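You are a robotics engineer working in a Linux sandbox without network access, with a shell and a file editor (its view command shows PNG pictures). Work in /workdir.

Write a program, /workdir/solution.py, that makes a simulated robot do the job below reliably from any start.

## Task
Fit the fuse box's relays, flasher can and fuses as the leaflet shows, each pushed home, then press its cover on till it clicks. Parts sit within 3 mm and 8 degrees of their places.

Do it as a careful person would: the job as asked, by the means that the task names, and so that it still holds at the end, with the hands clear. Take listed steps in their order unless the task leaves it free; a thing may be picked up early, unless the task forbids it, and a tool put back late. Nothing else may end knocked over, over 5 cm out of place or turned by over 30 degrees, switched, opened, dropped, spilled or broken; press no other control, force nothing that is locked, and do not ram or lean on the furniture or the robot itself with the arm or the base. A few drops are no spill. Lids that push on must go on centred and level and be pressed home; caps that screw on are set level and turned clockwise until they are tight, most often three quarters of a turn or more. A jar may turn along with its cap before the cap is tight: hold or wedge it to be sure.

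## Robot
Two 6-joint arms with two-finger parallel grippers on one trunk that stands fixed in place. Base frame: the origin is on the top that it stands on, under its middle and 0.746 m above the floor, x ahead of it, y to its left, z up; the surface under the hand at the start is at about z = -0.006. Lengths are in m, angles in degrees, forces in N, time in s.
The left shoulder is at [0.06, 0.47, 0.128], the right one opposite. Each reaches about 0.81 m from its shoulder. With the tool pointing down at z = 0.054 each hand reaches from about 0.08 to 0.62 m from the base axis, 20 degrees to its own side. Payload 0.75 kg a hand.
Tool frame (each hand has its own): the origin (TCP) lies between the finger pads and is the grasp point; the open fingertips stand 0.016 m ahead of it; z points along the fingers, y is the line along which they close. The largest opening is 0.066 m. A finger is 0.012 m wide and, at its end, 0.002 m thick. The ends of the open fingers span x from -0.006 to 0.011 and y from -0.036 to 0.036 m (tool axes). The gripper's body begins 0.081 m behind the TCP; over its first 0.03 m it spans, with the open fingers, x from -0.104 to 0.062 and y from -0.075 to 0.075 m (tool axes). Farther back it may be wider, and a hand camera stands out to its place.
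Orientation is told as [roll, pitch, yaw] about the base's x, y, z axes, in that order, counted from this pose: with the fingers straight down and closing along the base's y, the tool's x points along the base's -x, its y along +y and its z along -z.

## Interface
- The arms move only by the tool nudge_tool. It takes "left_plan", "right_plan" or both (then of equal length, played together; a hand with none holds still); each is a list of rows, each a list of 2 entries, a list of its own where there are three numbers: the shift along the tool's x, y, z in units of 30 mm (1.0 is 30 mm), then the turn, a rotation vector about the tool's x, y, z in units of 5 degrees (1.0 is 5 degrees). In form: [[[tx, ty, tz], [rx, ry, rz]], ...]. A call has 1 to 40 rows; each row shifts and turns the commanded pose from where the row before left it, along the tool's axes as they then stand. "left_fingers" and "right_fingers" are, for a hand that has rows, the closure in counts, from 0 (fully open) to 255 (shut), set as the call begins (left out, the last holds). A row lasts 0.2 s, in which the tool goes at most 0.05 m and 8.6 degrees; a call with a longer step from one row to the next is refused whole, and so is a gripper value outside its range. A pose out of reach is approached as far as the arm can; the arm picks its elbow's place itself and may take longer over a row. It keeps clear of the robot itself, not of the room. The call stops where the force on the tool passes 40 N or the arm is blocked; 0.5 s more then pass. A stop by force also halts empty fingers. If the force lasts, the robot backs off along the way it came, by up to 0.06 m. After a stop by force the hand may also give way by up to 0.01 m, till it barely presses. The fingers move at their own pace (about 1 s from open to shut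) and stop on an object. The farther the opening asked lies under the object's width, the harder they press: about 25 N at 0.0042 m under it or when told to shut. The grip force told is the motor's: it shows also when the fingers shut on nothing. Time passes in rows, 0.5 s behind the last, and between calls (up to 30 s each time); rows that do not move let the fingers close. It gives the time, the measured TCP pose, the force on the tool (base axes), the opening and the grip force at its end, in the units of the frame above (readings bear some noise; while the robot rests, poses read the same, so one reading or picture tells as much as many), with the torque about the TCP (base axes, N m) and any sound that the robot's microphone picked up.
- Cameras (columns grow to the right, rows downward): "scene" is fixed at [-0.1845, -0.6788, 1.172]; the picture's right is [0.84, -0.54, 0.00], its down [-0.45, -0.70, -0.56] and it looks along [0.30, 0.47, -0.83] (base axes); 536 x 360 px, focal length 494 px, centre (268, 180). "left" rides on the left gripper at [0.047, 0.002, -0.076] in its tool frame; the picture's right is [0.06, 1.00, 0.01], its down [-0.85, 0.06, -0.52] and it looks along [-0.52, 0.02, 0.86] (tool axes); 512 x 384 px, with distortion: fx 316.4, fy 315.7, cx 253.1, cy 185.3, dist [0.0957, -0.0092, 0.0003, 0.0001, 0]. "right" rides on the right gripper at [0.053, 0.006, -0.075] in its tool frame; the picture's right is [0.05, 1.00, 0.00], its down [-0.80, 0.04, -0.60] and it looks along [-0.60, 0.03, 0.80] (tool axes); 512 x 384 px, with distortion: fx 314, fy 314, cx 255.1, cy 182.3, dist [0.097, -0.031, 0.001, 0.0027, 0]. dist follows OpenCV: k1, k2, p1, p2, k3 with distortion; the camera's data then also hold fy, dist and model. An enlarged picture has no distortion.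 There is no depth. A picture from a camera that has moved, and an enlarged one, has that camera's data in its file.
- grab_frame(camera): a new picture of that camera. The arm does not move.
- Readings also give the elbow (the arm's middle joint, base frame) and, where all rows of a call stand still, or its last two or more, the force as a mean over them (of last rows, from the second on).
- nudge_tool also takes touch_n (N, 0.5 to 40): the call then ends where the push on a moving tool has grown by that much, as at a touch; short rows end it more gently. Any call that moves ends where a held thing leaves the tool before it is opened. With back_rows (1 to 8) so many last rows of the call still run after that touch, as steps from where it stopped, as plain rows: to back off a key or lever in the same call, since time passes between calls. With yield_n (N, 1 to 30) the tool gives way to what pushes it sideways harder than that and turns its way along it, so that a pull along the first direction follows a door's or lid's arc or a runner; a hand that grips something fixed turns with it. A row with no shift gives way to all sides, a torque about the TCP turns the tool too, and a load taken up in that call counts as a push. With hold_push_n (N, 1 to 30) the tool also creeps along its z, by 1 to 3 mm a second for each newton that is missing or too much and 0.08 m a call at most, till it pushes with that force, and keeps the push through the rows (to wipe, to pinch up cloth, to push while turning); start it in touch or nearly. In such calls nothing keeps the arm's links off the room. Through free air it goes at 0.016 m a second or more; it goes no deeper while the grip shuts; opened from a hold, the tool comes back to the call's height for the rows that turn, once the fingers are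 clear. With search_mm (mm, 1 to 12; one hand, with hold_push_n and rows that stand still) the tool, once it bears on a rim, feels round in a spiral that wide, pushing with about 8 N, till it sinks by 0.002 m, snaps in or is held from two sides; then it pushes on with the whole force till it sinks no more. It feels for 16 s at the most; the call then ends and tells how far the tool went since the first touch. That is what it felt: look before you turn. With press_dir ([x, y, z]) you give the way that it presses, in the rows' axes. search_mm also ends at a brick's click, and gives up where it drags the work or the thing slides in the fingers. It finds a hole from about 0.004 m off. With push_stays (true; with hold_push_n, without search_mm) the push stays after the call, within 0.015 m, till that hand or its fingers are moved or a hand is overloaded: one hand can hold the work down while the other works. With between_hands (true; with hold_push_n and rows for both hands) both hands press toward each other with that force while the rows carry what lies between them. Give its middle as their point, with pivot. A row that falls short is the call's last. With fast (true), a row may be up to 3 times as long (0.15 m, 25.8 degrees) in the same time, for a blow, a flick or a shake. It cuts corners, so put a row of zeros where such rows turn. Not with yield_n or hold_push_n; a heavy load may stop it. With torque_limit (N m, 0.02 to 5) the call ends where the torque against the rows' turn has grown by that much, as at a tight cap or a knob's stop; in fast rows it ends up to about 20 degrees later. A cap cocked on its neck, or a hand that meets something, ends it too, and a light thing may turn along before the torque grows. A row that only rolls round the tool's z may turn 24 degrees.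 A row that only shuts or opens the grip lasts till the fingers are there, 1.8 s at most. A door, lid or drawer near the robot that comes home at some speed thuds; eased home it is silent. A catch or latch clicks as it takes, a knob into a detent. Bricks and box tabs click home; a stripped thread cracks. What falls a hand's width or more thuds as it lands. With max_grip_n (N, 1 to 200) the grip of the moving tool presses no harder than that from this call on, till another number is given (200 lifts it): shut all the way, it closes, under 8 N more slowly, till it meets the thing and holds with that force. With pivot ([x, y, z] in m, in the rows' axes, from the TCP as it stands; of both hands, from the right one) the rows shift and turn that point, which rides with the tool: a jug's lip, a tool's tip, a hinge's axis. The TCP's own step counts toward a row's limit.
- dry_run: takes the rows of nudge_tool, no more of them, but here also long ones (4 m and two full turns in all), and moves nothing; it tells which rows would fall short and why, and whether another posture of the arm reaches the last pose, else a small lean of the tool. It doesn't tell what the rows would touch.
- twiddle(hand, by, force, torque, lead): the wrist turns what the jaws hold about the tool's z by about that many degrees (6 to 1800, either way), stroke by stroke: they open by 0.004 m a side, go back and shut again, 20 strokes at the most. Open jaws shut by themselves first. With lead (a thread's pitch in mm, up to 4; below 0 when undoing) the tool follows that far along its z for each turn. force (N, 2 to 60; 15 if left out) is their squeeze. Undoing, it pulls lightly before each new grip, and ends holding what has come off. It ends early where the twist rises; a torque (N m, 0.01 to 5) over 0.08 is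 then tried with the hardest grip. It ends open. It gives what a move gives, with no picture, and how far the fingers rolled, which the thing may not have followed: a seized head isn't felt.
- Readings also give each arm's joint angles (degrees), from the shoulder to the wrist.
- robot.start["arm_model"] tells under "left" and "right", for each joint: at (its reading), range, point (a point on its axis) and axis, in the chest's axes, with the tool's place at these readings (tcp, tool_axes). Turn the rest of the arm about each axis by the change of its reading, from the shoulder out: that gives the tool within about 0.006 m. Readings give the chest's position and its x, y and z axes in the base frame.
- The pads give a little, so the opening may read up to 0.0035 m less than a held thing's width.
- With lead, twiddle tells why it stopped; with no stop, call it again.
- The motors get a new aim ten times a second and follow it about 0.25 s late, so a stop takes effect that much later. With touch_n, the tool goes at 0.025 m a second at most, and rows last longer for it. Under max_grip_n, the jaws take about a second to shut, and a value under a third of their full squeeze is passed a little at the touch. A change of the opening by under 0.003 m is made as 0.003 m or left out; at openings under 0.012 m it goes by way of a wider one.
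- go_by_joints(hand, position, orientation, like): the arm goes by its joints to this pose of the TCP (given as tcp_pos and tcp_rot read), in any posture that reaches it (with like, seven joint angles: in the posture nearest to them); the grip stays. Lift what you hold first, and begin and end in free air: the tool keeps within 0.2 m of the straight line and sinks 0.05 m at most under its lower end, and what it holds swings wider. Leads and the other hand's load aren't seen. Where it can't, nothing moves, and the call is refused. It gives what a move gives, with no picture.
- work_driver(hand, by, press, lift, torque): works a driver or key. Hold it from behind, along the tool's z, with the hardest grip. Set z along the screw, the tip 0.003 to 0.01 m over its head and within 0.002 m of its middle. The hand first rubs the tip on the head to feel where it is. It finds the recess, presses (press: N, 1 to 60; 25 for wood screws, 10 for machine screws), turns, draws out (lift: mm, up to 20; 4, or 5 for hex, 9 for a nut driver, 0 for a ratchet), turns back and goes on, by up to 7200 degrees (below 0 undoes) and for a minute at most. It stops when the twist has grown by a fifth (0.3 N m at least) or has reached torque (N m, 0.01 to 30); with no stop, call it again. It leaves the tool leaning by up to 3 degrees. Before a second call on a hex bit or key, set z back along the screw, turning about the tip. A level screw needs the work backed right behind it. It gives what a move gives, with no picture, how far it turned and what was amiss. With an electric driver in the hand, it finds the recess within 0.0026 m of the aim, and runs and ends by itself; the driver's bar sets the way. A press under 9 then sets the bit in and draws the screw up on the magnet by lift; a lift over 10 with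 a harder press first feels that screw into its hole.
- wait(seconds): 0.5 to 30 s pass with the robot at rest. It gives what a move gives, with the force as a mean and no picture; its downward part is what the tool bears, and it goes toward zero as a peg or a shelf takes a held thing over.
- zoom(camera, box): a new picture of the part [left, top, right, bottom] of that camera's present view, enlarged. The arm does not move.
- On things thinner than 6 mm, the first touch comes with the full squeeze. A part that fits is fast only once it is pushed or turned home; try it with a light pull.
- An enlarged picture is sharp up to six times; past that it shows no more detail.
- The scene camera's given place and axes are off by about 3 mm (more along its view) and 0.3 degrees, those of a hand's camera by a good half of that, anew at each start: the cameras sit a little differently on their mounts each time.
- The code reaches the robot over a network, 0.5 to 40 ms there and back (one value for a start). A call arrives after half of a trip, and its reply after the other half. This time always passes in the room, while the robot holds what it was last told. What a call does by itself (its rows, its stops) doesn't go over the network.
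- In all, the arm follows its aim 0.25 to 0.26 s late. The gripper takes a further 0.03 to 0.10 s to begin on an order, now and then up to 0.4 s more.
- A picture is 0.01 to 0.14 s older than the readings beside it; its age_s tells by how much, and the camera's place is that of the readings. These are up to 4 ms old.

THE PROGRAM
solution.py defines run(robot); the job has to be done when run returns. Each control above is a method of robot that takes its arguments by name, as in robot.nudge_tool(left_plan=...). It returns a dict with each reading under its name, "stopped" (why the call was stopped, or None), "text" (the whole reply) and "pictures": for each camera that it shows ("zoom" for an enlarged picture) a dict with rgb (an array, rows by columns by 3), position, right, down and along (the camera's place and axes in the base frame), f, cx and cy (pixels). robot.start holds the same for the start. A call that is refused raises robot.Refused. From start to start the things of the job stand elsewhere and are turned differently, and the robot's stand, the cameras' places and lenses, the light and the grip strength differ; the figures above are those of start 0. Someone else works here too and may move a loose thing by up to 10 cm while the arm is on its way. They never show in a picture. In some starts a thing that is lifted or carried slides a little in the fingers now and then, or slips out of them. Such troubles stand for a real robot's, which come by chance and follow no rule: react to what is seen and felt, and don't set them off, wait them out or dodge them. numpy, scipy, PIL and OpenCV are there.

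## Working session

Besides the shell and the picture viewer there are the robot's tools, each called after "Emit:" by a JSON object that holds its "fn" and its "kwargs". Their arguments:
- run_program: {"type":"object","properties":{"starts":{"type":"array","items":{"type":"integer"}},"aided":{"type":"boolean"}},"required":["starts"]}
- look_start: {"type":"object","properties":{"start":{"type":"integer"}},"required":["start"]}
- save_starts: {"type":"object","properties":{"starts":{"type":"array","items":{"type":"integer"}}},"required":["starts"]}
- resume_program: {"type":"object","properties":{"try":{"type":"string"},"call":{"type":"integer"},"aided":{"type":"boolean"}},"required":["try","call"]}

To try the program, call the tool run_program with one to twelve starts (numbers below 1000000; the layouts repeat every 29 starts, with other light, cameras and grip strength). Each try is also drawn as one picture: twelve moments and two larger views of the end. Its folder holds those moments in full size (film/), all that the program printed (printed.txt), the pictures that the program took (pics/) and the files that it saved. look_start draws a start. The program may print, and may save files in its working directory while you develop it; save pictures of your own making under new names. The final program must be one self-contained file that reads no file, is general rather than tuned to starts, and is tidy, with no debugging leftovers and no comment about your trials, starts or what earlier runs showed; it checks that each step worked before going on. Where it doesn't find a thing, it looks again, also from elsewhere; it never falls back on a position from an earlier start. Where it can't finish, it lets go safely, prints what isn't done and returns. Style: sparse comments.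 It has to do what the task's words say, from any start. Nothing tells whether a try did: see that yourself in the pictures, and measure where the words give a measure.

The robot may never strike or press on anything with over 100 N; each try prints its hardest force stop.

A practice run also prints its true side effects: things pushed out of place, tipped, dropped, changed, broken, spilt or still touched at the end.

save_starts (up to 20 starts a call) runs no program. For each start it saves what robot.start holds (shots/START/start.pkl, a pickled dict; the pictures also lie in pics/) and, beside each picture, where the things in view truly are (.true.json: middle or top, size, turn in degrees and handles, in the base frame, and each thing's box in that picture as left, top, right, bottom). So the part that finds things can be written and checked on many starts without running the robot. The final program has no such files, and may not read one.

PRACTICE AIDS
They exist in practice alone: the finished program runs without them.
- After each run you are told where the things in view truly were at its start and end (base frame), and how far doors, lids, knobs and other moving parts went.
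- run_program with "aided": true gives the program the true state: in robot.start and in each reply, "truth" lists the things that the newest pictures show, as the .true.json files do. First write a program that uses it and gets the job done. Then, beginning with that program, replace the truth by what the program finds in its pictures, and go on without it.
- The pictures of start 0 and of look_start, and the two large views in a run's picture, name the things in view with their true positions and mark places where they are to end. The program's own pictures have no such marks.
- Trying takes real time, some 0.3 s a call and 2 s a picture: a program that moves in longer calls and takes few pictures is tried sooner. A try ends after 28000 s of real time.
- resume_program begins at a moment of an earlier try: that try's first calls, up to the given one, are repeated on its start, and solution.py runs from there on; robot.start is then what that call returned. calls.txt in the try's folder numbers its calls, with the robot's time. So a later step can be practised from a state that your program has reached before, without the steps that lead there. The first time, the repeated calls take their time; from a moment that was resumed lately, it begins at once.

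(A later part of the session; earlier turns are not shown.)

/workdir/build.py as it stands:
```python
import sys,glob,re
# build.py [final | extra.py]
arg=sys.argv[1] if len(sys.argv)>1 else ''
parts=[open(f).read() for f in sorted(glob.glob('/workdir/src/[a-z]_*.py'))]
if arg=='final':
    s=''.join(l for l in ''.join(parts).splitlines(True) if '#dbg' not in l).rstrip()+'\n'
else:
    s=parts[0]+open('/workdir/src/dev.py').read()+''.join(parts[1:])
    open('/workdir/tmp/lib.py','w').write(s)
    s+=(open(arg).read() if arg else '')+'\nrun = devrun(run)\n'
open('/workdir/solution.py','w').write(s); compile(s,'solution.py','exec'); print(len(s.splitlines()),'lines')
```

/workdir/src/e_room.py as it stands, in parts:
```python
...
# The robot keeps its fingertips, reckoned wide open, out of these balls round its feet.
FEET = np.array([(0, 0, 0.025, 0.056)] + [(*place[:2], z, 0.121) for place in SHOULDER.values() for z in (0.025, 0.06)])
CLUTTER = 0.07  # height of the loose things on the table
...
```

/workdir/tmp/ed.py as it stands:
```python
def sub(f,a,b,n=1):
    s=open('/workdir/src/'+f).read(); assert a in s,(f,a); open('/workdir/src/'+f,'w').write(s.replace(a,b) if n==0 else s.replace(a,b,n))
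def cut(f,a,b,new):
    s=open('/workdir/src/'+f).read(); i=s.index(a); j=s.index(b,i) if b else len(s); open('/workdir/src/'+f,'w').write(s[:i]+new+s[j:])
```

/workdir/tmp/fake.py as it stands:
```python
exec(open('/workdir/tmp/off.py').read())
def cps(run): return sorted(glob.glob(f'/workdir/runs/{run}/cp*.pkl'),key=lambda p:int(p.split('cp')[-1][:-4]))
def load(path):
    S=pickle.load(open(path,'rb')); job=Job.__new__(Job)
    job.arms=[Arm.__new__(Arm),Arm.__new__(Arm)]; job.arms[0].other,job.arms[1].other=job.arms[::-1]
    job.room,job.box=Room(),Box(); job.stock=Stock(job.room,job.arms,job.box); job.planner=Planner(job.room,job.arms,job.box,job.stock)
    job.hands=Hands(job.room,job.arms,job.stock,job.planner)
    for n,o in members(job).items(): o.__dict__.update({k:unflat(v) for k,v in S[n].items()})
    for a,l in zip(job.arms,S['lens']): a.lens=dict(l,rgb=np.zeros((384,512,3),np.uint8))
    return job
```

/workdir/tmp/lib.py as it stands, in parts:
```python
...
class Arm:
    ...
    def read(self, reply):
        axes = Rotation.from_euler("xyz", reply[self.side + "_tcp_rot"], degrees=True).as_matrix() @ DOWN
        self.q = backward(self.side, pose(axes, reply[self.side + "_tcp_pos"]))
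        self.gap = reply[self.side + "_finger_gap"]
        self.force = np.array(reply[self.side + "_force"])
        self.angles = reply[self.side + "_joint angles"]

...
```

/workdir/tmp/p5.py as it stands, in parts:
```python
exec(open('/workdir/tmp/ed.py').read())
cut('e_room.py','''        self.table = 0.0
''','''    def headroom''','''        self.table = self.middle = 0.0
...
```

```bash
cd /workdir; cat src/j_hands.py
```

```text
# ---------------------------------------------------------------- choosing grips

class Planner:
    """A part goes into its seat held by the head; one that lies otherwise has to be passed from hand to hand."""

    def __init__(self, room, arms, box, stock):
        self.room, self.arms, self.box, self.stock = room, arms, box, stock
        self.variety, self.foam = 0.0, []

    def whim(self):
        return self.room.dice.uniform(0, self.variety)

    def distance(self, points, part):
        """Distance of points from the box, the other loose parts and the foam that was seen last."""
        blocks = self.box.blocks() + [block for other in self.stock.parts if other is not part for block in other.blocks()]
        return np.min([distance_from(*block, points) for block in blocks] + [foam.distance(points) for foam in self.foam], axis=0)

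    def crowding(self, part, end, grip):
        """How close the open hand comes to other things in this grip: 0 is clear, 1.5 is touching."""
        fingers = np.concatenate([finger_corners(part.width(end) + 0.009, sign, 2) for sign in (-1, 1)], 1) * MM
        balls = np.r_[np.pad(np.linspace(*fingers, 6).reshape(-1, 3), ((0, 0), (0, 1))), HAND_BALLS[1:]]
        gap = (self.distance(apply(part.reach(grip), balls[:, :3]), part) - balls[:, 3]).min()
        return np.interp(gap / MM, (-60, -3, 0, 4), (30, 7, 1.5, 0))

    def lookout(self, arm, T):
        """A pose behind T, above the loose things, from which the camera sees what the fingers are to take."""
        return self.room.above(arm, T @ shift(Z * 0.05 / T[2, 2]), TIP[None], 0)

    def seating(self, arm, part, seat, held):
        """The easier way round to set a part that is held so into a seat: its effort and its yaw."""
        def effort(yaw):
            T = self.box.seat(seat) @ turn(Z * yaw) @ inv(held)
            in_box = inv(self.box.T) @ T
            poses = [T, shift(Z * 0.045) @ T, self.room.above(arm, T, part.bulk(held))]
            return self.room.strain(arm, poses) + 0.15 * (in_box[1, 0] * in_box[1, 3] > 0.01)
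        return min((effort(yaw), yaw) for yaw in (0, 180))

    def routes(self, part, seat):
        """The effort left from each (arm, end held), and the end to be taken next."""
        ends = ("head", "foot", "side")
        left = {(arm, end): (np.inf, None) for arm in self.arms for end in ends}
        for arm in self.arms:
            left[arm, "head"] = self.seating(arm, part, seat, inv(part.grasps("head")[0]))[0], None
        for _, (arm, end), then in itertools.product(range(3), list(left), ends):
            effort = left[arm.other, then][0] + (1.2 if "side" in (end, then) else 1.6)
            if then != end and effort < left[arm, end][0]:
                left[arm, end] = effort, then
        return left

    def next_end(self, routes, arm, end, approach):
        """Effort and end for the other hand, given the direction (in the part) from which this one holds."""
        if end != "side":
            return routes[arm, end]
        return min((routes[arm.other, then][0] + 1.2, then) for then, sign in (("head", 1), ("foot", -1))
                   if sign * approach[2] > -0.25)

    def pick(self, part, seat):
        """The arm, the end and the grip for a part; one that is hard to get at is taken by its length, to be moved."""
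        upper, routes, best = part.upper_end(), self.routes(part, seat), (np.inf,)
        ends, tilts = ((upper, "length"), (0, 12, 25, 38, 50)) if upper == "side" else ((upper,), (0, 12, 25))
        bases = [(end, base) for end in ends for base in part.grasps(end)]
        skews = [(0, 0), (5, 0), (-5, 0)] + [(lean, yaw) for lean in (0, 8, -8) for yaw in (15, -15) if upper == "side"]
        detour = (5.5 + min(routes[arm, "side"][0] for arm in self.arms)) if self.stock.tries(part) % 3 != 2 else 0
        tilts = [sign * tilt for tilt in tilts for sign in (1, -1)][1:]
        for (lean, yaw), (end, base), tilt, arm in itertools.product(skews, bases, tilts, self.arms):
            grip = base @ turn(Z * yaw, TIP) @ turn(Y * tilt, TIP) @ turn(X * lean, TIP)
            T = part.reach(grip)
            if end == "length":
                effort, then = detour, None
            elif end == "head" and routes[arm, end][1] is None or part.kind == "cover":
                effort, then = self.seating(arm, part, seat, inv(grip))[0], None
            else:
                effort, then = self.next_end(routes, arm, end, grip[:3, 2])
            effort += abs(tilt) / 35 + abs(lean) / 5 + abs(yaw) / 12 + self.whim()
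            effort += 0.2 * (grip[2, 0] * (1 if then == "head" else -1) < -0.5)
            if effort < best[0] and T[2, 2] < -0.5:
                lifted = self.room.above(arm, T, part.bulk(inv(grip)))
                effort += self.room.strain(arm, [self.lookout(arm, T), shift(Z * 0.025) @ T, T, lifted])
                effort += self.crowding(part, end, grip) if effort < best[0] else 0
                best = min(best, (effort, arm, end, grip), key=lambda option: option[0])
        if best[0] == np.inf:
            raise Trouble(f"no hand can take the {part.kind} where it lies")
        log("plan", best[1].side, best[2], best[0], self.crowding(part, *best[2:]), best[3][:3, 2], best[3][:3, 0], part.middle * 1000, {(a.side[0], e): (round(float(v[0]), 1), v[1]) for (a, e), v in routes.items() if e == "head"})  #dbg
        return best[1:]

    def meeting(self, giver, end):
        """Where to hold the part out, and the other hand's grip on it."""
        part, taker, best = giver.load, giver.other, (np.inf,)
        toward = -Y * np.sign(SHOULDER[giver.side][1])
        spots = np.array(list(itertools.product((0.26, 0.32, 0.2), (0, 0.06, -0.06), [self.room.table])))
        prices = norm(spots - spots[0]) * 3 + 0.3 * (self.distance(spots + Z * 0.025, part) < 0.01)
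        for grip in part.grasps(end):
            a, b = part.held[2, :3], grip[:3, 2]
            line = unit(a - b)
            down = unit(np.cross(line, np.cross(a + b + 0.01 * grip[:3, 0], line)))
            base = np.c_[-Z, toward, np.cross(-Z, toward)] @ np.c_[down, line, np.cross(down, line)].T
            rolls = range(0, 360, 30) if norm(a + b) < 0.5 else (0, 25, -25)
            for z, (spot, price), roll in itertools.product((0.115, 0.15, 0.19, 0.24), zip(spots, prices), rolls):
                H = pose(rot(Y * roll) @ base, spot + Z * z)
                effort = 8 * z + price + norm(a + b) * abs(wrap(roll)) / 100 + self.whim() / 2
                for arm, T in ((giver, H @ inv(part.held)), (taker, H @ grip)):
                    if effort < best[0]:
                        effort += self.room.strain(arm, [T, T @ shift(-Z * 0.06)]) + 0.25 * (1 - T[2, 0])
                        effort += abs(arm.joints(T)[5] - arm.q[5]) / 1000
                best = min(best, (effort, H, grip), key=lambda option: option[0])
        if best[0] == np.inf:
            raise Trouble("the hands can't meet")
        _, H, grip = best; log("meet", end, best[0], H[:3, 3], giver.joints(H @ inv(part.held)), taker.joints(H @ grip), self.room.clearance(taker, taker.joints(H @ grip), giver.joints(H @ inv(part.held))))  #dbg
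        return best[1:]

    def resting_place(self, arm):
        """A pose for the held part on a bare spot of the table, or else where it came from."""
        part = arm.load
        axes = DOWN @ part.held[:3, :3]
        up = max((sign * axes @ axis for axis in (Z, part.across) for sign in (1, -1)), key=lambda v: v[2])
        spots = np.insert(CELLS[self.stock.bare], 2, self.room.table, axis=1)
        prices = norm(spots - [0.25, 0.4 * SHOULDER[arm.side][1], 0]) - 10 * self.distance(spots, part).clip(0, 0.05)
        spots = [*spots[np.argsort(prices)[:6]], np.r_[part.middle[:2], part.foot]]
        options = [(k, part.resting(rot(Z * yaw) @ swing(up, Z) @ axes, spot)) for k, spot in enumerate(spots) for yaw in range(0, 360, 45)]

        def effort(option):
            T = option[1] @ inv(part.held)
            return option[0] + self.room.strain(arm, [T, self.room.above(arm, T)]) + abs(arm.joints(T)[5] - arm.q[5]) / 300
        best = (0, part.T) if part.kind == "cover" else min(options, key=effort)
        if effort(best) == np.inf:
            raise Trouble(f"there is no place to lay the {part.kind} down")
        return best[1]


# ---------------------------------------------------------------- handling

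class Hands:
    """Picks parts up, passes them on and lays them down."""

    def __init__(self, room, arms, stock, planner):
        self.room, self.arms, self.stock, self.planner = room, arms, stock, planner

    @property
    def holder(self):
        return next((arm for arm in self.arms if arm.load), None)

    def move_in(self, arm, T, tolerance):
        """Glides to a pose, and once more if it came to rest too far off; gives the miss along the tool's axes."""
        for _ in range(3):
            arm.glide(T, 0.05)
            rep(arm, T, "  in")  #dbg
            miss = deviation(inv(T) @ arm.tool, np.eye(4), TIP)[:3]
            if np.all(np.abs(miss) < np.array(tolerance) * MM) or arm.force[2] > TOUCH:
                break
        return miss

    def hover(self, arm, T, gap=None):
        """Brings a hand to a pose above the table, with the other one out of its way."""
        self.room.park(arm.other)
        if T is None:
            raise Trouble(f"the place is out of the {arm.side} hand's reach")
        self.room.travel(arm, arm.joints(T), gap)

    def rise(self, arm, gap=None):
        T = self.room.above(arm, arm.tool, least=0.01)
        if T is None:
            arm.steer([arm.q - [0, 12, 0, 0, 0, 0]], gap)
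        else:
            arm.glide(T, 0.13, gap)

    def grip(self, arm, part, T, end):
        """Shuts the fingers on a part that is at T; they centre it and turn it square."""
        if norm(arm.force) > 2 * TOUCH:
            arm.relax()
        arm.fingers(0)
        log("  grip", end, arm.gap, part.width(end))  #dbg
        if not -0.0045 - 0.012 * (end == "length") < arm.gap - part.width(end) < 0.003:
            raise Trouble(f"the {arm.side} hand missed the {part.kind}")
        held = inv(arm.tool) @ T
        closing = held[:3, :3] @ part.closing(end)
        held = turn(rotvec(swing(closing * np.sign(closing[1]), Y)), TIP) @ held
        part.held, part.end = shift(-Y * apply(held, part.shape.centre)[1]) @ held, end
        part.imprint, part.doubtful = None, part.kind == "fuse"
        arm.load, arm.other.load = part, None
        self.stock.remove(part)

    def feel(self, arm):
        part = arm.load
        if arm.gap < part.width(part.end) * 0.4:
            arm.load = None
            self.stock.remove(part, apply(arm.tool, TIP))
            raise Trouble(f"the {part.kind} slipped out of the {arm.side} hand")

    def check_hold(self, arm, view=None):
        """Measures how the part sits in the fingers: closely, or in a given picture for whether it has slid."""
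        self.feel(arm)
        part, doubt = arm.load, 0.3 if view else 1
        view = (view or arm.look(part.corners(arm.tool @ part.held), 0.008)).within(arm.tool)
        if part.imprint is not None:
            # Edge on, a fuse's outline says little; its print shows the least slide.
            match = cv2.matchTemplate(part.head_in(view, (2, 10)), part.imprint, cv2.TM_CCOEFF_NORMED)
            moved = norm(np.unravel_index(match.argmax(), match.shape) - (np.array(match.shape) - 1) / 2)
            part.doubtful = bool(moved > 5 or match.max() < 0.3)
            log("  print", moved / 8, float(match.max()), truth_tilt(apply(arm.tool, TIP)))  #dbg
            return
        prior = belief(np.array([2, 0.6, 1.5]) * MM * doubt, np.array([2, 4, 1.5]) * doubt)
        fit = max((refine(view, part.shape, turn(Y * angle * doubt, TIP) @ part.held, prior, 0.002, part.held) for angle in (0, -3, 3)),
                  key=lambda fit: fit.score - 0.005 * apart(fit.T, part.held)[1])
        slid = track(view, part.shape, part.held, belief([0.006, 0.0007, 0.006], [3, 15, 2]), 0.008,
                     [Y * angle for angle in range(-24, 25, 3 if part.kind == "cover" else 6)])
        show(view, [(part.shape, fit.T), (part.shape, slid.T)][:1 + (slid.score > fit.score + 0.05)], f"own {fit.score:.2f} {slid.score:.2f} {dv(fit.T, part.held).round(1)} {dv(slid.T, part.held).round(1)}")  #dbg
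        fit = slid if slid.score > fit.score + 0.05 else fit
        if fit.score < 0.3:
            raise Trouble(f"the {part.kind} can't be made out in the {arm.side} hand")
        part.held = fit.T

    def locate(self, arm, part, reach, prior, turns):
        view = arm.look(part.corners(part.T), 0.006 + reach)
        fit = track(view, part.shape, part.T, prior, reach, [Z * angle for angle in turns])
        fit = part.find_blades(view, fit)
        show(view, [(part.shape, fit.T)], f"pre {fit.score:.2f} {fit.share([BLADES]):.2f} {dv(fit.T, part.T, part.shape.centre).round(1)} {(apply(fit.T, part.shape.hull)[:, 2].min() - self.room.table) * 1000:.1f}")  #dbg
        if not part.convincing(fit, 0.1):
            self.stock.remove(part, part.middle)
            raise Trouble(f"the {part.kind} isn't where it lay")
        part.T = fit.T
        return view

    def pick(self, part, seat):
        TAG[0] = "pick"  #dbg
        for _ in range(3):
            arm, end, grip = self.planner.pick(part, seat)
            width, thin = part.width(end), part.kind == "fuse" and end in ("side", "length")
            expected = self.planner.crowding(part, end, grip)
            self.hover(arm, self.planner.lookout(arm, part.reach(grip)), width + 0.024)
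            part.settle(self.locate(arm, part, 0.02, belief(0.008, [2, 2, 6]), range(-8, 9, 4)), self.room.table)
            if end in ("side", "length"):
                self.planner.foam = self.planner.foam[-1:] + [Foam(arm.look(), self.room.table + FOAM * part.unit, self.stock.parts)]
            log("  crowding", expected, self.planner.crowding(part, end, grip))  #dbg
            if self.planner.crowding(part, end, grip) < expected + 0.8:
                break
        self.stock.tried.append(part.middle)
        if self.stock.tries(part) % 2 == 0:
            self.stock.remove(part, part.middle)  # should this try fail too, the part is looked at afresh
        arm.glide(shift(Z * 0.025) @ part.reach(grip), gap=width + 0.012)
        self.locate(arm, part, 0.005, belief([0.005, 0.005, 0.002], [1.5, 1.5, 4]), (0,))
        for spare in (0.009, 0.003):
            arm.glide(shift(Z * (0.011 if thin else 0.02)) @ part.reach(grip), 0.05, width + spare)
            if self.move_in(arm, part.reach(grip), (2, 3, 1.8 if thin else 2.5))[2] > -0.0045:
                break
        else:
            raise Trouble(f"the fingers don't get round the {part.kind}")
        self.grip(arm, part, part.T, end)
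        arm.glide(shift(Z * 0.025) @ arm.tool)
        self.rise(arm)
        self.feel(arm)

    def meet(self, giver, end):
        """Holds the part out, and sets the other hand in front of one of its ends; gives that hand's grip."""
        part, taker = giver.load, giver.other
        H, grip = self.planner.meeting(giver, end)
        self.room.travel(giver, giver.joints(H @ inv(part.held)))
        self.room.travel(taker, taker.joints(H @ grip @ shift(-Z * 0.06)), part.width(end) + 0.018)
        return grip

    def measure(self, arm, thorough):
        """Finds how a part is turned in a hand with the other hand's camera; if thorough, also where it sits."""
        self.feel(arm)
        part, k = arm.load, 3 if thorough else 1
        view = arm.other.look(part.corners(arm.tool @ part.held), 0.008).within(arm.tool)
        prior = belief(np.array([2, 2 / k, 2]) * MM, [2, 4 * k, 15 if part.kind == "can" else 2])
        fit = part.find_blades(view, track(view, part.shape, part.held, prior, 0.004 + 0.002 * k, np.outer(range(-2 * k, 2 * k + 1), 4 * Y)))
        show(view, [(part.shape, fit.T)], f"giver {fit.score:.2f} {fit.share([BLADES]):.2f} {dv(fit.T, part.held, part.shape.centre).round(1)}")  #dbg
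        if fit.score > 0.45:
            moved = deviation(fit.T, part.held, part.shape.centre)[:3]
            part.held = shift(-Y * moved) @ fit.T if thorough else turn(rotvec(fit.T @ inv(part.held)), TIP) @ part.held
            part.doubtful |= norm(moved[::2]) > 0.005
        if part.kind == "fuse" and part.end == "head":
            view = arm.look(part.corners(arm.tool @ part.held), 0.008).within(arm.tool)
            fit = track(view, part.shape, part.held, belief([0.002, 0.0006, 0.001], [1.5, 0.7, 1.5]), 0.003)
            show(view, [(part.shape, fit.T)], f"mine {fit.score:.2f} {dv(fit.T, part.held).round(1)}")  #dbg
            part.held = fit.T if fit.score > 0.4 else part.held
            part.imprint = part.head_in(view)

    def hand_over(self, giver, end):
        TAG[0] = "hand"  #dbg
        part, taker, side_on = giver.load, giver.other, giver.load.end == "side"
        grip = self.meet(giver, end)
        self.check_hold(giver)
        H = giver.tool @ part.held
        taker.glide(H @ grip @ shift(-Z * 0.03))
        view = taker.look(part.corners(H))
        fit = track(view, part.shape, H, belief(0.001, 1), 0.006)
        show(view, [(part.shape, fit.T)], f"taker {fit.score:.2f} {dv(fit.T, H, part.shape.centre).round(1)}")  #dbg
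        H = fit.T if fit.score > 0.45 else H
        self.feel(giver)
        self.move_in(taker, H @ grip, (2, 2, 1.5))
        opening = giver.gap + 0.014
        self.grip(taker, part, H, end)
        giver.fingers(opening)
        giver.glide(giver.tool @ shift(-Z * 0.06))
        part.doubtful &= not side_on
        self.measure(taker, False)

    def bring(self, seat):
        """Fetches the part for a seat, and passes it on until a hand holds it ready; gives that arm."""
        for _ in range(3):
            if not self.holder:
                self.pick(self.stock.part_for(seat), seat)
            part = self.holder.load
            if part.end != "length":
                break
            self.lay_down(self.holder)
        else:
            raise Trouble(f"the {part.kind} can't be got at")
        for _ in range(4):
            effort, end = self.planner.next_end(self.planner.routes(part, seat), self.holder, part.end, part.held[2, :3])
            if end is None or effort == np.inf or part.kind == "cover":
                break
            self.hand_over(self.holder, end)
        if part.end == "head" and part.kind != "cover" and (part.doubtful or part.kind == "fuse" and part.imprint is None):
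            self.meet(self.holder, "side")
            self.measure(self.holder, True)
        part.doubtful = False
        return self.holder

    def let_go(self, arm):
        arm.relax(arm.gap + 0.008)
        arm.load = None
        arm.glide(shift(Z * 0.02) @ arm.tool, 0.05)
        self.rise(arm, WIDE)

    def lay_down(self, arm):
        TAG[0] = "lay"  #dbg
        part = arm.load
        place = self.planner.resting_place(arm)
        T = place @ inv(part.held)
        self.hover(arm, self.room.above(arm, T))
        arm.glide(shift(Z * 0.015) @ T)
        self.move_in(arm, T, (5, 5, 2))
        part.T = place
        self.stock.add(part)
        self.let_go(arm)

    def back_off(self):
        """After a mishap: notes what is still held, and takes both hands into free air."""
        TAG[0] = "recover"  #dbg
        if self.holder:
            with contextlib.suppress(Trouble):
                self.holder.relax(0)
                self.feel(self.holder)
        for arm in sorted(self.arms, key=lambda arm: bool(arm.load)):
            if not arm.load:
                arm.relax(arm.gap + 0.008)
            if not arm.load and apart(arm.tool, arm.other.tool)[0] < 0.05:
                arm.glide(arm.tool @ shift(-Z * 0.055))
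            elif self.room.headroom(arm, arm.q) < 0.02:
                if within_range(arm.joints(shift(Z * 0.04) @ arm.tool)):
                    arm.glide(shift(Z * 0.04) @ arm.tool, 0.05)
                self.rise(arm)
```

```bash
cd /workdir; cat src/k_job.py; cat tmp/d3.py
```

```text
# ---------------------------------------------------------------- fitting

NUDGES = np.array([(0, 0), (0, 0), (0, 1.8), (0, -1.8), (1.5, 0), (-1.5, 0), (0, 0), (0, 3.2), (0, -3.2), (2.8, 0), (-2.8, 0)]) * MM


class Fitter:
    """Sets a held part into its seat, or the cover onto the box, and pushes it home."""

    def __init__(self, room, box, hands):
        self.room, self.box, self.hands = room, box, hands

    def sight(self, arm, reach):
        """Finds the box anew in a picture, past what the hand holds."""
        view, part = arm.look(), arm.load
        glass = len(self.box.fitted) == len(SEATS)
        past = view.without(apply(arm.tool @ part.held, part.shape.corners[0] if glass else part.shape.hull), 0.002) if part else view
        self.box.lost = self.box.follow(past, reach, 0.36 if glass else 0.5) is False
        if self.box.lost:
            raise Trouble("the box isn't where it stood")
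        return view

    def verify(self, arm, reach):
        self.hands.check_hold(arm, self.sight(arm, reach))
        if arm.load.doubtful:
            raise Trouble(f"the {arm.load.kind} slid in the fingers")

    def push(self, arm, home, point):
        """Presses harder and harder until something snaps or the force is at its limit."""
        start, force = arm.tool, 8
        height = first = deviation(start, home, point)[2]
        for _ in range(10):
            force = min(force + np.clip(35 - norm(arm.force), -3, 5), 39)
            arm.press(shift(Z * (height - first - 0.001)) @ start, force, point)
            sunk, height = height - deviation(arm.tool, home, point)[2], deviation(arm.tool, home, point)[2]
            log("  push", force, dv(arm.tool, home, point), arm.force, arm.gap, arm.snapped)  #dbg
            if arm.snapped or sunk < 0.4 * MM and norm(arm.force) > 33 or height < -0.007:
                break
        arm.press(arm.tool, 1, point)

    def insert(self, arm, seat):
        """Ends with the part in its seat and still held; whether it is home, the snap tells."""
        TAG[0] = "insert"  #dbg
        part, cover = arm.load, seat == COVER
        effort, yaw = self.hands.planner.seating(arm, part, seat, part.held)
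        if effort == np.inf or part.end != "head":
            raise Trouble(f"the {arm.side} hand can't reach the seat")

        def over(height, nudge=(0, 0)):
            return self.box.seat(seat) @ shift(np.r_[nudge, height]) @ turn(Z * yaw) @ inv(part.held)

        entry = (LEDGE if cover else BLADE) * part.unit
        self.hands.hover(arm, self.room.above(arm, over(0.01)))
        if part.kind != "fuse":
            self.hands.check_hold(arm)
        self.verify(arm, 0.025)
        arm.glide(over(0.045))
        for nudge in np.r_[NUDGES[:7], NUDGES] * 0.6 if cover else NUDGES:
            for _ in range(3):
                arm.glide(over(entry + 0.005, nudge), 0.05)
                rep(arm, over(entry + 0.005, nudge), f"  low {nudge * 1000}")  #dbg
                self.verify(arm, 0.008)
                foot = apply(part.held, -Z * (0 if cover else entry))
                miss = deviation(arm.tool, over(entry + 0.005, nudge), foot)
                if norm(miss[:2]) < 0.003 and abs(miss[2]) < 0.004 and norm(miss[3:5]) < np.radians(1 if cover else 3):
                    break
            if arm.lower(over(entry, nudge), foot, 0.0045, (0.8 if cover else 1.2) * MM) > (2.4 if cover else 1.6) * MM:
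                self.push(arm, over(0), part.held[:3, 3])
                if arm.snapped:
                    return
                self.sight(arm, 0.008)
                miss = deviation(arm.tool, over(0), part.held[:3, 3])
                log("NOTE no snap", miss[:3] * 1000)  #dbg
                if miss[2] < (0.003 if cover else 0.007) and norm(miss[:2]) < 0.004:
                    return
            arm.glide(shift(Z * (deviation(over(entry), arm.tool, foot)[2] + 0.011)) @ arm.tool)
        part.doubtful = self.box.lost = True
        raise Trouble(f"the {part.kind} doesn't go into its place")

    def press_head(self, arm, part, seat, grip):
        """Pushes on a part's head with the shut fingers."""
        TAG[0] = "head"  #dbg
        self.sight(arm, 0.008)
        T = self.box.seat(seat) @ pose(grip, Z * HEIGHT[part.kind] * part.unit) @ shift(-TIP)
        arm.glide(shift(Z * 0.025) @ T, gap=0)
        self.hands.move_in(arm, shift(Z * 0.009) @ T, (2, 1.5, 3))
        arm.lower(shift(Z * 0.004) @ T, TIP, 0.004, 0.8 * MM)
        self.push(arm, T, TIP)
        proud = max(deviation(arm.tool, T, TIP)[2], 0)
        arm.glide(shift(Z * 0.02) @ arm.tool)
        self.hands.rise(arm, WIDE)
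        return proud

    def take_out(self, arm, part, seat, grip, proud):
        self.sight(arm, 0.008)
        T = shift(Z * proud) @ self.box.seat(seat)
        arm.glide(shift(Z * 0.025) @ T @ grip, gap=part.width("head") + 0.009)
        self.hands.move_in(arm, T @ grip, (3, 2, 2))
        self.hands.grip(arm, part, T, "head")
        part.doubtful = True

    def fit(self, arm, seat):
        part, arm.snapped = arm.load, False
        try:
            self.insert(arm, seat)
            grip = min(part.grasps("head"), key=lambda grip: apart(self.box.seat(seat) @ grip, arm.tool)[1])
            self.hands.stock.remove(part, self.box.seat(seat)[:3, 3])
            self.hands.let_go(arm)
            proud = 0 if arm.snapped else self.press_head(arm, part, seat, grip)
            if not arm.snapped:
                self.take_out(arm, part, seat, grip, proud)
                raise Trouble(f"the {part.kind} doesn't snap home")
        finally:
            if arm.snapped:
                self.box.fitted[seat], arm.load = part.kind, None
                self.hands.stock.remove(part)


# ---------------------------------------------------------------- the job

class Job:
    def __init__(self, robot):
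        self.arms = [Arm(robot, side) for side in SHOULDER]
        self.arms[0].other, self.arms[1].other = self.arms[::-1]
        self.room, self.box = Room(), Box()
        self.stock = Stock(self.room, self.arms, self.box)
        self.planner = Planner(self.room, self.arms, self.box, self.stock)
        self.hands = Hands(self.room, self.arms, self.stock, self.planner)
        self.fitter = Fitter(self.room, self.box, self.hands)

    def attempt(self, step, *arguments):
        """Does a step and tells whether it worked; if not, takes the hands into free air."""
        try:
            step(*arguments)
            return True
        except Trouble as trouble:
            print(f"Setback: {trouble}.")
            log("SETBACK", trouble)  #dbg
        for _ in range(3):
            with contextlib.suppress(Trouble):
                self.hands.back_off()
                break
        return False

    def study(self):
        self.stock.plan = self.stock.plan or read_leaflet(self.room, self.arms) + [("cover", None)]
        self.stock.search(self.box.T[:2, 3], ((1, 0), (1, 1)))

    def fill(self, seat):
        checkpoint(self, seat)  #dbg
        if self.box.lost:
            before = self.box.T
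            self.box.place(find_box(self.room, self.arms, self.box)[2].T)
            self.box.false_alarms += np.all(np.less(apart(before, self.box.T), (0.006, 3)))
        self.fitter.fit(self.hands.bring(seat), seat)

    def fill_all(self, seats):
        """Fills these seats; one that gives trouble again and again waits until the others are done."""
        setbacks = dict.fromkeys(seats, 0)
        while True:
            waiting = [seat for seat in seats if seat not in self.box.fitted and setbacks[seat] < 12]
            if not waiting:
                return
            seat = min(waiting, key=lambda seat: setbacks[seat] // 4)
            self.planner.variety = 0.4 * min(setbacks[seat], 5)
            if not self.attempt(self.fill, seat):
                setbacks[seat] += 4 if self.stock.hopeless else 1
                if self.hands.holder and setbacks[seat] % 4 == 0:
                    self.empty_hands()

    def empty_hands(self):
        for _ in range(3):
            if self.hands.holder:
                self.attempt(self.hands.lay_down, self.hands.holder)

    def work(self):
        for step in (lambda: calibrate(self.room, self.arms, self.box), self.study):
            if not any(self.attempt(step) for _ in range(3)):
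                return
        self.assemble()

    def assemble(self):
        for seats in (sorted(range(5), key=lambda seat: self.stock.plan[seat][0] == "can"), (5, 6, 7), (8, 9, 10), (11, 12, 13)):
            self.fill_all(seats)
        if len(self.box.fitted) == len(SEATS):
            self.fill_all([COVER])

    def finish(self):
        self.empty_hands()
        for arm in self.arms * 2:
            self.attempt(self.room.park, arm)
        empty = [str(seat + 1) for seat in range(len(SEATS)) if seat not in self.box.fitted]
        if empty:
            print(f"Not done: seats {', '.join(empty)} are empty (1 to 5 take relays and can), and the cover is off.")
        elif COVER not in self.box.fitted:
            print("Not done: all parts are fitted, but the cover hasn't clicked on.")
        else:
            print("Done: all parts are pushed home and the cover has clicked on.")


def run(robot):
    job = Job(robot)
    job.work()
    job.finish()
exec(open('/workdir/tmp/fake.py').read())
import sys
for run in sorted(glob.glob('runs/'+sys.argv[1])):
    run=run[5:]; job=load(cps(run)[0]); P=job.planner; P.foam=[]
    for seat,part in job.stock.assign().items():
        t=time.time(); L=[]; log=lambda *a:L.append(a)
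        try: arm,end,grip=P.pick(part,seat)
        except Trouble as e: print(run,seat,e); continue
        if L[0][3]>4.4: print(run,seat,*L[0][1:3],'%.1f %.1f'%L[0][3:5],L[0][5],L[0][7].round(),'%.1fs'%(time.time()-t), L[0][8].values())
```

```bash
cd /workdir; python build.py; python tmp/d3.py '02[125]*' 2>&1 | cut -c1-150 | head -30; python - <<'E'
exec(open('/workdir/tmp/ed.py').read())
sub('e_room.py','(0, 0, 0.025, 0.056)','(0, 0, 0.025, 0.061)')
E
python build.py; echo; python tmp/d3.py '02[125]*' 2>&1 | cut -c1-150 | head -30
```

```text
2158 lines
021_start30 5 left side 4.5 1.2 [ 0.97  0.09 -0.21] [469.  84.   2.] 0.3s dict_values([(0.0, None), (0.7, None)])
021_start43 6 left side 11.4 7.0 [0.91 0.11 0.41] [530.  10.   2.] 1.1s dict_values([(0.0, None), (0.3, None)])
021_start43 9 left length 7.6 0.0 [0.91 0.42 0.  ] [575.  69.   2.] 0.6s dict_values([(0.0, None), (0.0, None)])
021_start46 2 right length 9.0 0.0 [ 0.91 -0.42  0.  ] [ 511. -402.   14.] 0.8s dict_values([(4.0, 'foot'), (0.0, None)])
021_start46 3 no hand can take the can where it lies
021_start46 10 left side 5.3 0.0 [ 0.98 -0.05 -0.2 ] [80. 27.  4.] 0.4s dict_values([(4.0, 'foot'), (0.0, None)])
021_start48 1 right side 5.6 0.0 [ 0.97 -0.09  0.21] [ 221. -428.    9.] 0.4s dict_values([(4.0, 'foot'), (0.0, None)])
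022_start15 9 right side 6.0 0.0 [ 0.97 -0.19 -0.16] [80.  1.  1.] 0.5s dict_values([(0.0, None), (0.0, None)])
022_start18 7 left side 6.0 0.0 [ 0.79  0.   -0.62] [ 62. 349.  -2.] 0.5s dict_values([(0.1, None), (0.1, None)])
022_start20 1 right side 5.3 0.0 [ 0.91 -0.11 -0.41] [  98. -327.   10.] 0.4s dict_values([(4.2, 'foot'), (0.1, None)])
022_start23 8 left length 9.2 0.0 [ 0.98 -0.2   0.05] [161. 369.  -2.] 0.7s dict_values([(0.0, None), (0.0, None)])
022_start24 9 left side 4.6 0.0 [ 0.98  0.05 -0.2 ] [499. 220.   1.] 0.3s dict_values([(0.0, None), (0.0, None)])
025_start130 9 left side 7.0 0.0 [0.9  0.24 0.37] [575.  69.   2.] 0.6s dict_values([(0.0, None), (0.0, None)])
025_start133 3 no hand can take the can where it lies
025_start133 4 right length 9.9 0.2 [ 0.91 -0.41 -0.11] [ 511. -402.   14.] 1.0s dict_values([(4.0, 'foot'), (0.0, None)])
025_start133 13 left side 4.6 0.0 [ 0.98 -0.05 -0.2 ] [80. 28.  4.] 0.4s dict_values([(4.0, 'foot'), (0.0, None)])
025_start139 11 left length 9.2 0.0 [ 0.91 -0.41  0.11] [162. 370.  -1.] 0.8s dict_values([(0.0, None), (0.0, None)])
025_start140 9 left side 4.4 0.0 [ 0.97  0.09 -0.21] [498. 222.   1.] 0.4s dict_values([(0.0, None), (0.0, None)])
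025_start142 4 right side 5.1 0.0 [0.98 0.   0.21] [ 166. -337.   11.] 0.3s dict_values([(4.0, 'foot'), (0.0, None)])
2158 lines

021_start30 5 left side 4.5 1.2 [ 0.97  0.09 -0.21] [469.  84.   2.] 0.3s dict_values([(0.0, None), (0.7, None)])
021_start43 6 left side 11.4 7.0 [0.91 0.11 0.41] [530.  10.   2.] 1.1s dict_values([(0.0, None), (0.3, None)])
021_start43 9 left length 7.6 0.0 [0.91 0.42 0.  ] [575.  69.   2.] 0.6s dict_values([(0.0, None), (0.0, None)])
021_start46 2 right length 9.0 0.0 [ 0.91 -0.42  0.  ] [ 511. -402.   14.] 0.7s dict_values([(4.0, 'foot'), (0.0, None)])
021_start46 3 no hand can take the can where it lies
021_start46 10 left length 7.4 0.0 [ 0.98 -0.21  0.  ] [80. 27.  4.] 0.5s dict_values([(4.0, 'foot'), (0.0, None)])
021_start48 1 right side 5.6 0.0 [ 0.97 -0.09  0.21] [ 221. -428.    9.] 0.4s dict_values([(4.0, 'foot'), (0.0, None)])
022_start15 9 left length 7.7 0.0 [ 0.91 -0.42  0.  ] [80.  1.  1.] 0.5s dict_values([(0.0, None), (0.0, None)])
022_start18 7 left side 6.0 0.0 [ 0.79  0.   -0.62] [ 62. 349.  -2.] 0.5s dict_values([(0.1, None), (0.1, None)])
022_start20 1 right side 5.3 0.0 [ 0.91 -0.11 -0.41] [  98. -327.   10.] 0.4s dict_values([(4.2, 'foot'), (0.1, None)])
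022_start20 12 right side 6.2 0.0 [0.91 0.11 0.41] [80. 43.  1.] 0.4s dict_values([(0.0, None), (0.0, None)])
022_start23 8 left length 9.2 0.0 [ 0.98 -0.2   0.05] [161. 369.  -2.] 0.7s dict_values([(0.0, None), (0.0, None)])
022_start24 9 left side 4.6 0.0 [ 0.98  0.05 -0.2 ] [499. 220.   1.] 0.4s dict_values([(0.0, None), (0.0, None)])
025_start130 9 left side 7.0 0.0 [0.9  0.24 0.37] [575.  69.   2.] 0.5s dict_values([(0.0, None), (0.0, None)])
025_start133 3 no hand can take the can where it lies
025_start133 4 right length 9.9 0.2 [ 0.91 -0.41 -0.11] [ 511. -402.   14.] 0.9s dict_values([(4.0, 'foot'), (0.0, None)])
025_start133 13 left length 7.4 0.0 [ 0.98 -0.21  0.  ] [80. 28.  4.] 0.4s dict_values([(4.0, 'foot'), (0.0, None)])
025_start138 1 right side 4.8 0.0 [ 0.97  0.19 -0.16] [ 67. -72.   5.] 0.3s dict_values([(0.0, None), (4.0, 'foot')])
025_start139 11 left length 9.2 0.0 [ 0.91 -0.41  0.11] [162. 370.  -1.] 0.7s dict_values([(0.0, None), (0.0, None)])
025_start140 9 left side 4.4 0.0 [ 0.97  0.09 -0.21] [498. 222.   1.] 0.3s dict_values([(0.0, None), (0.0, None)])
025_start142 4 right side 5.1 0.0 [0.98 0.   0.21] [ 166. -337.   11.] 0.3s dict_values([(4.0, 'foot'), (0.0, None)])
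```

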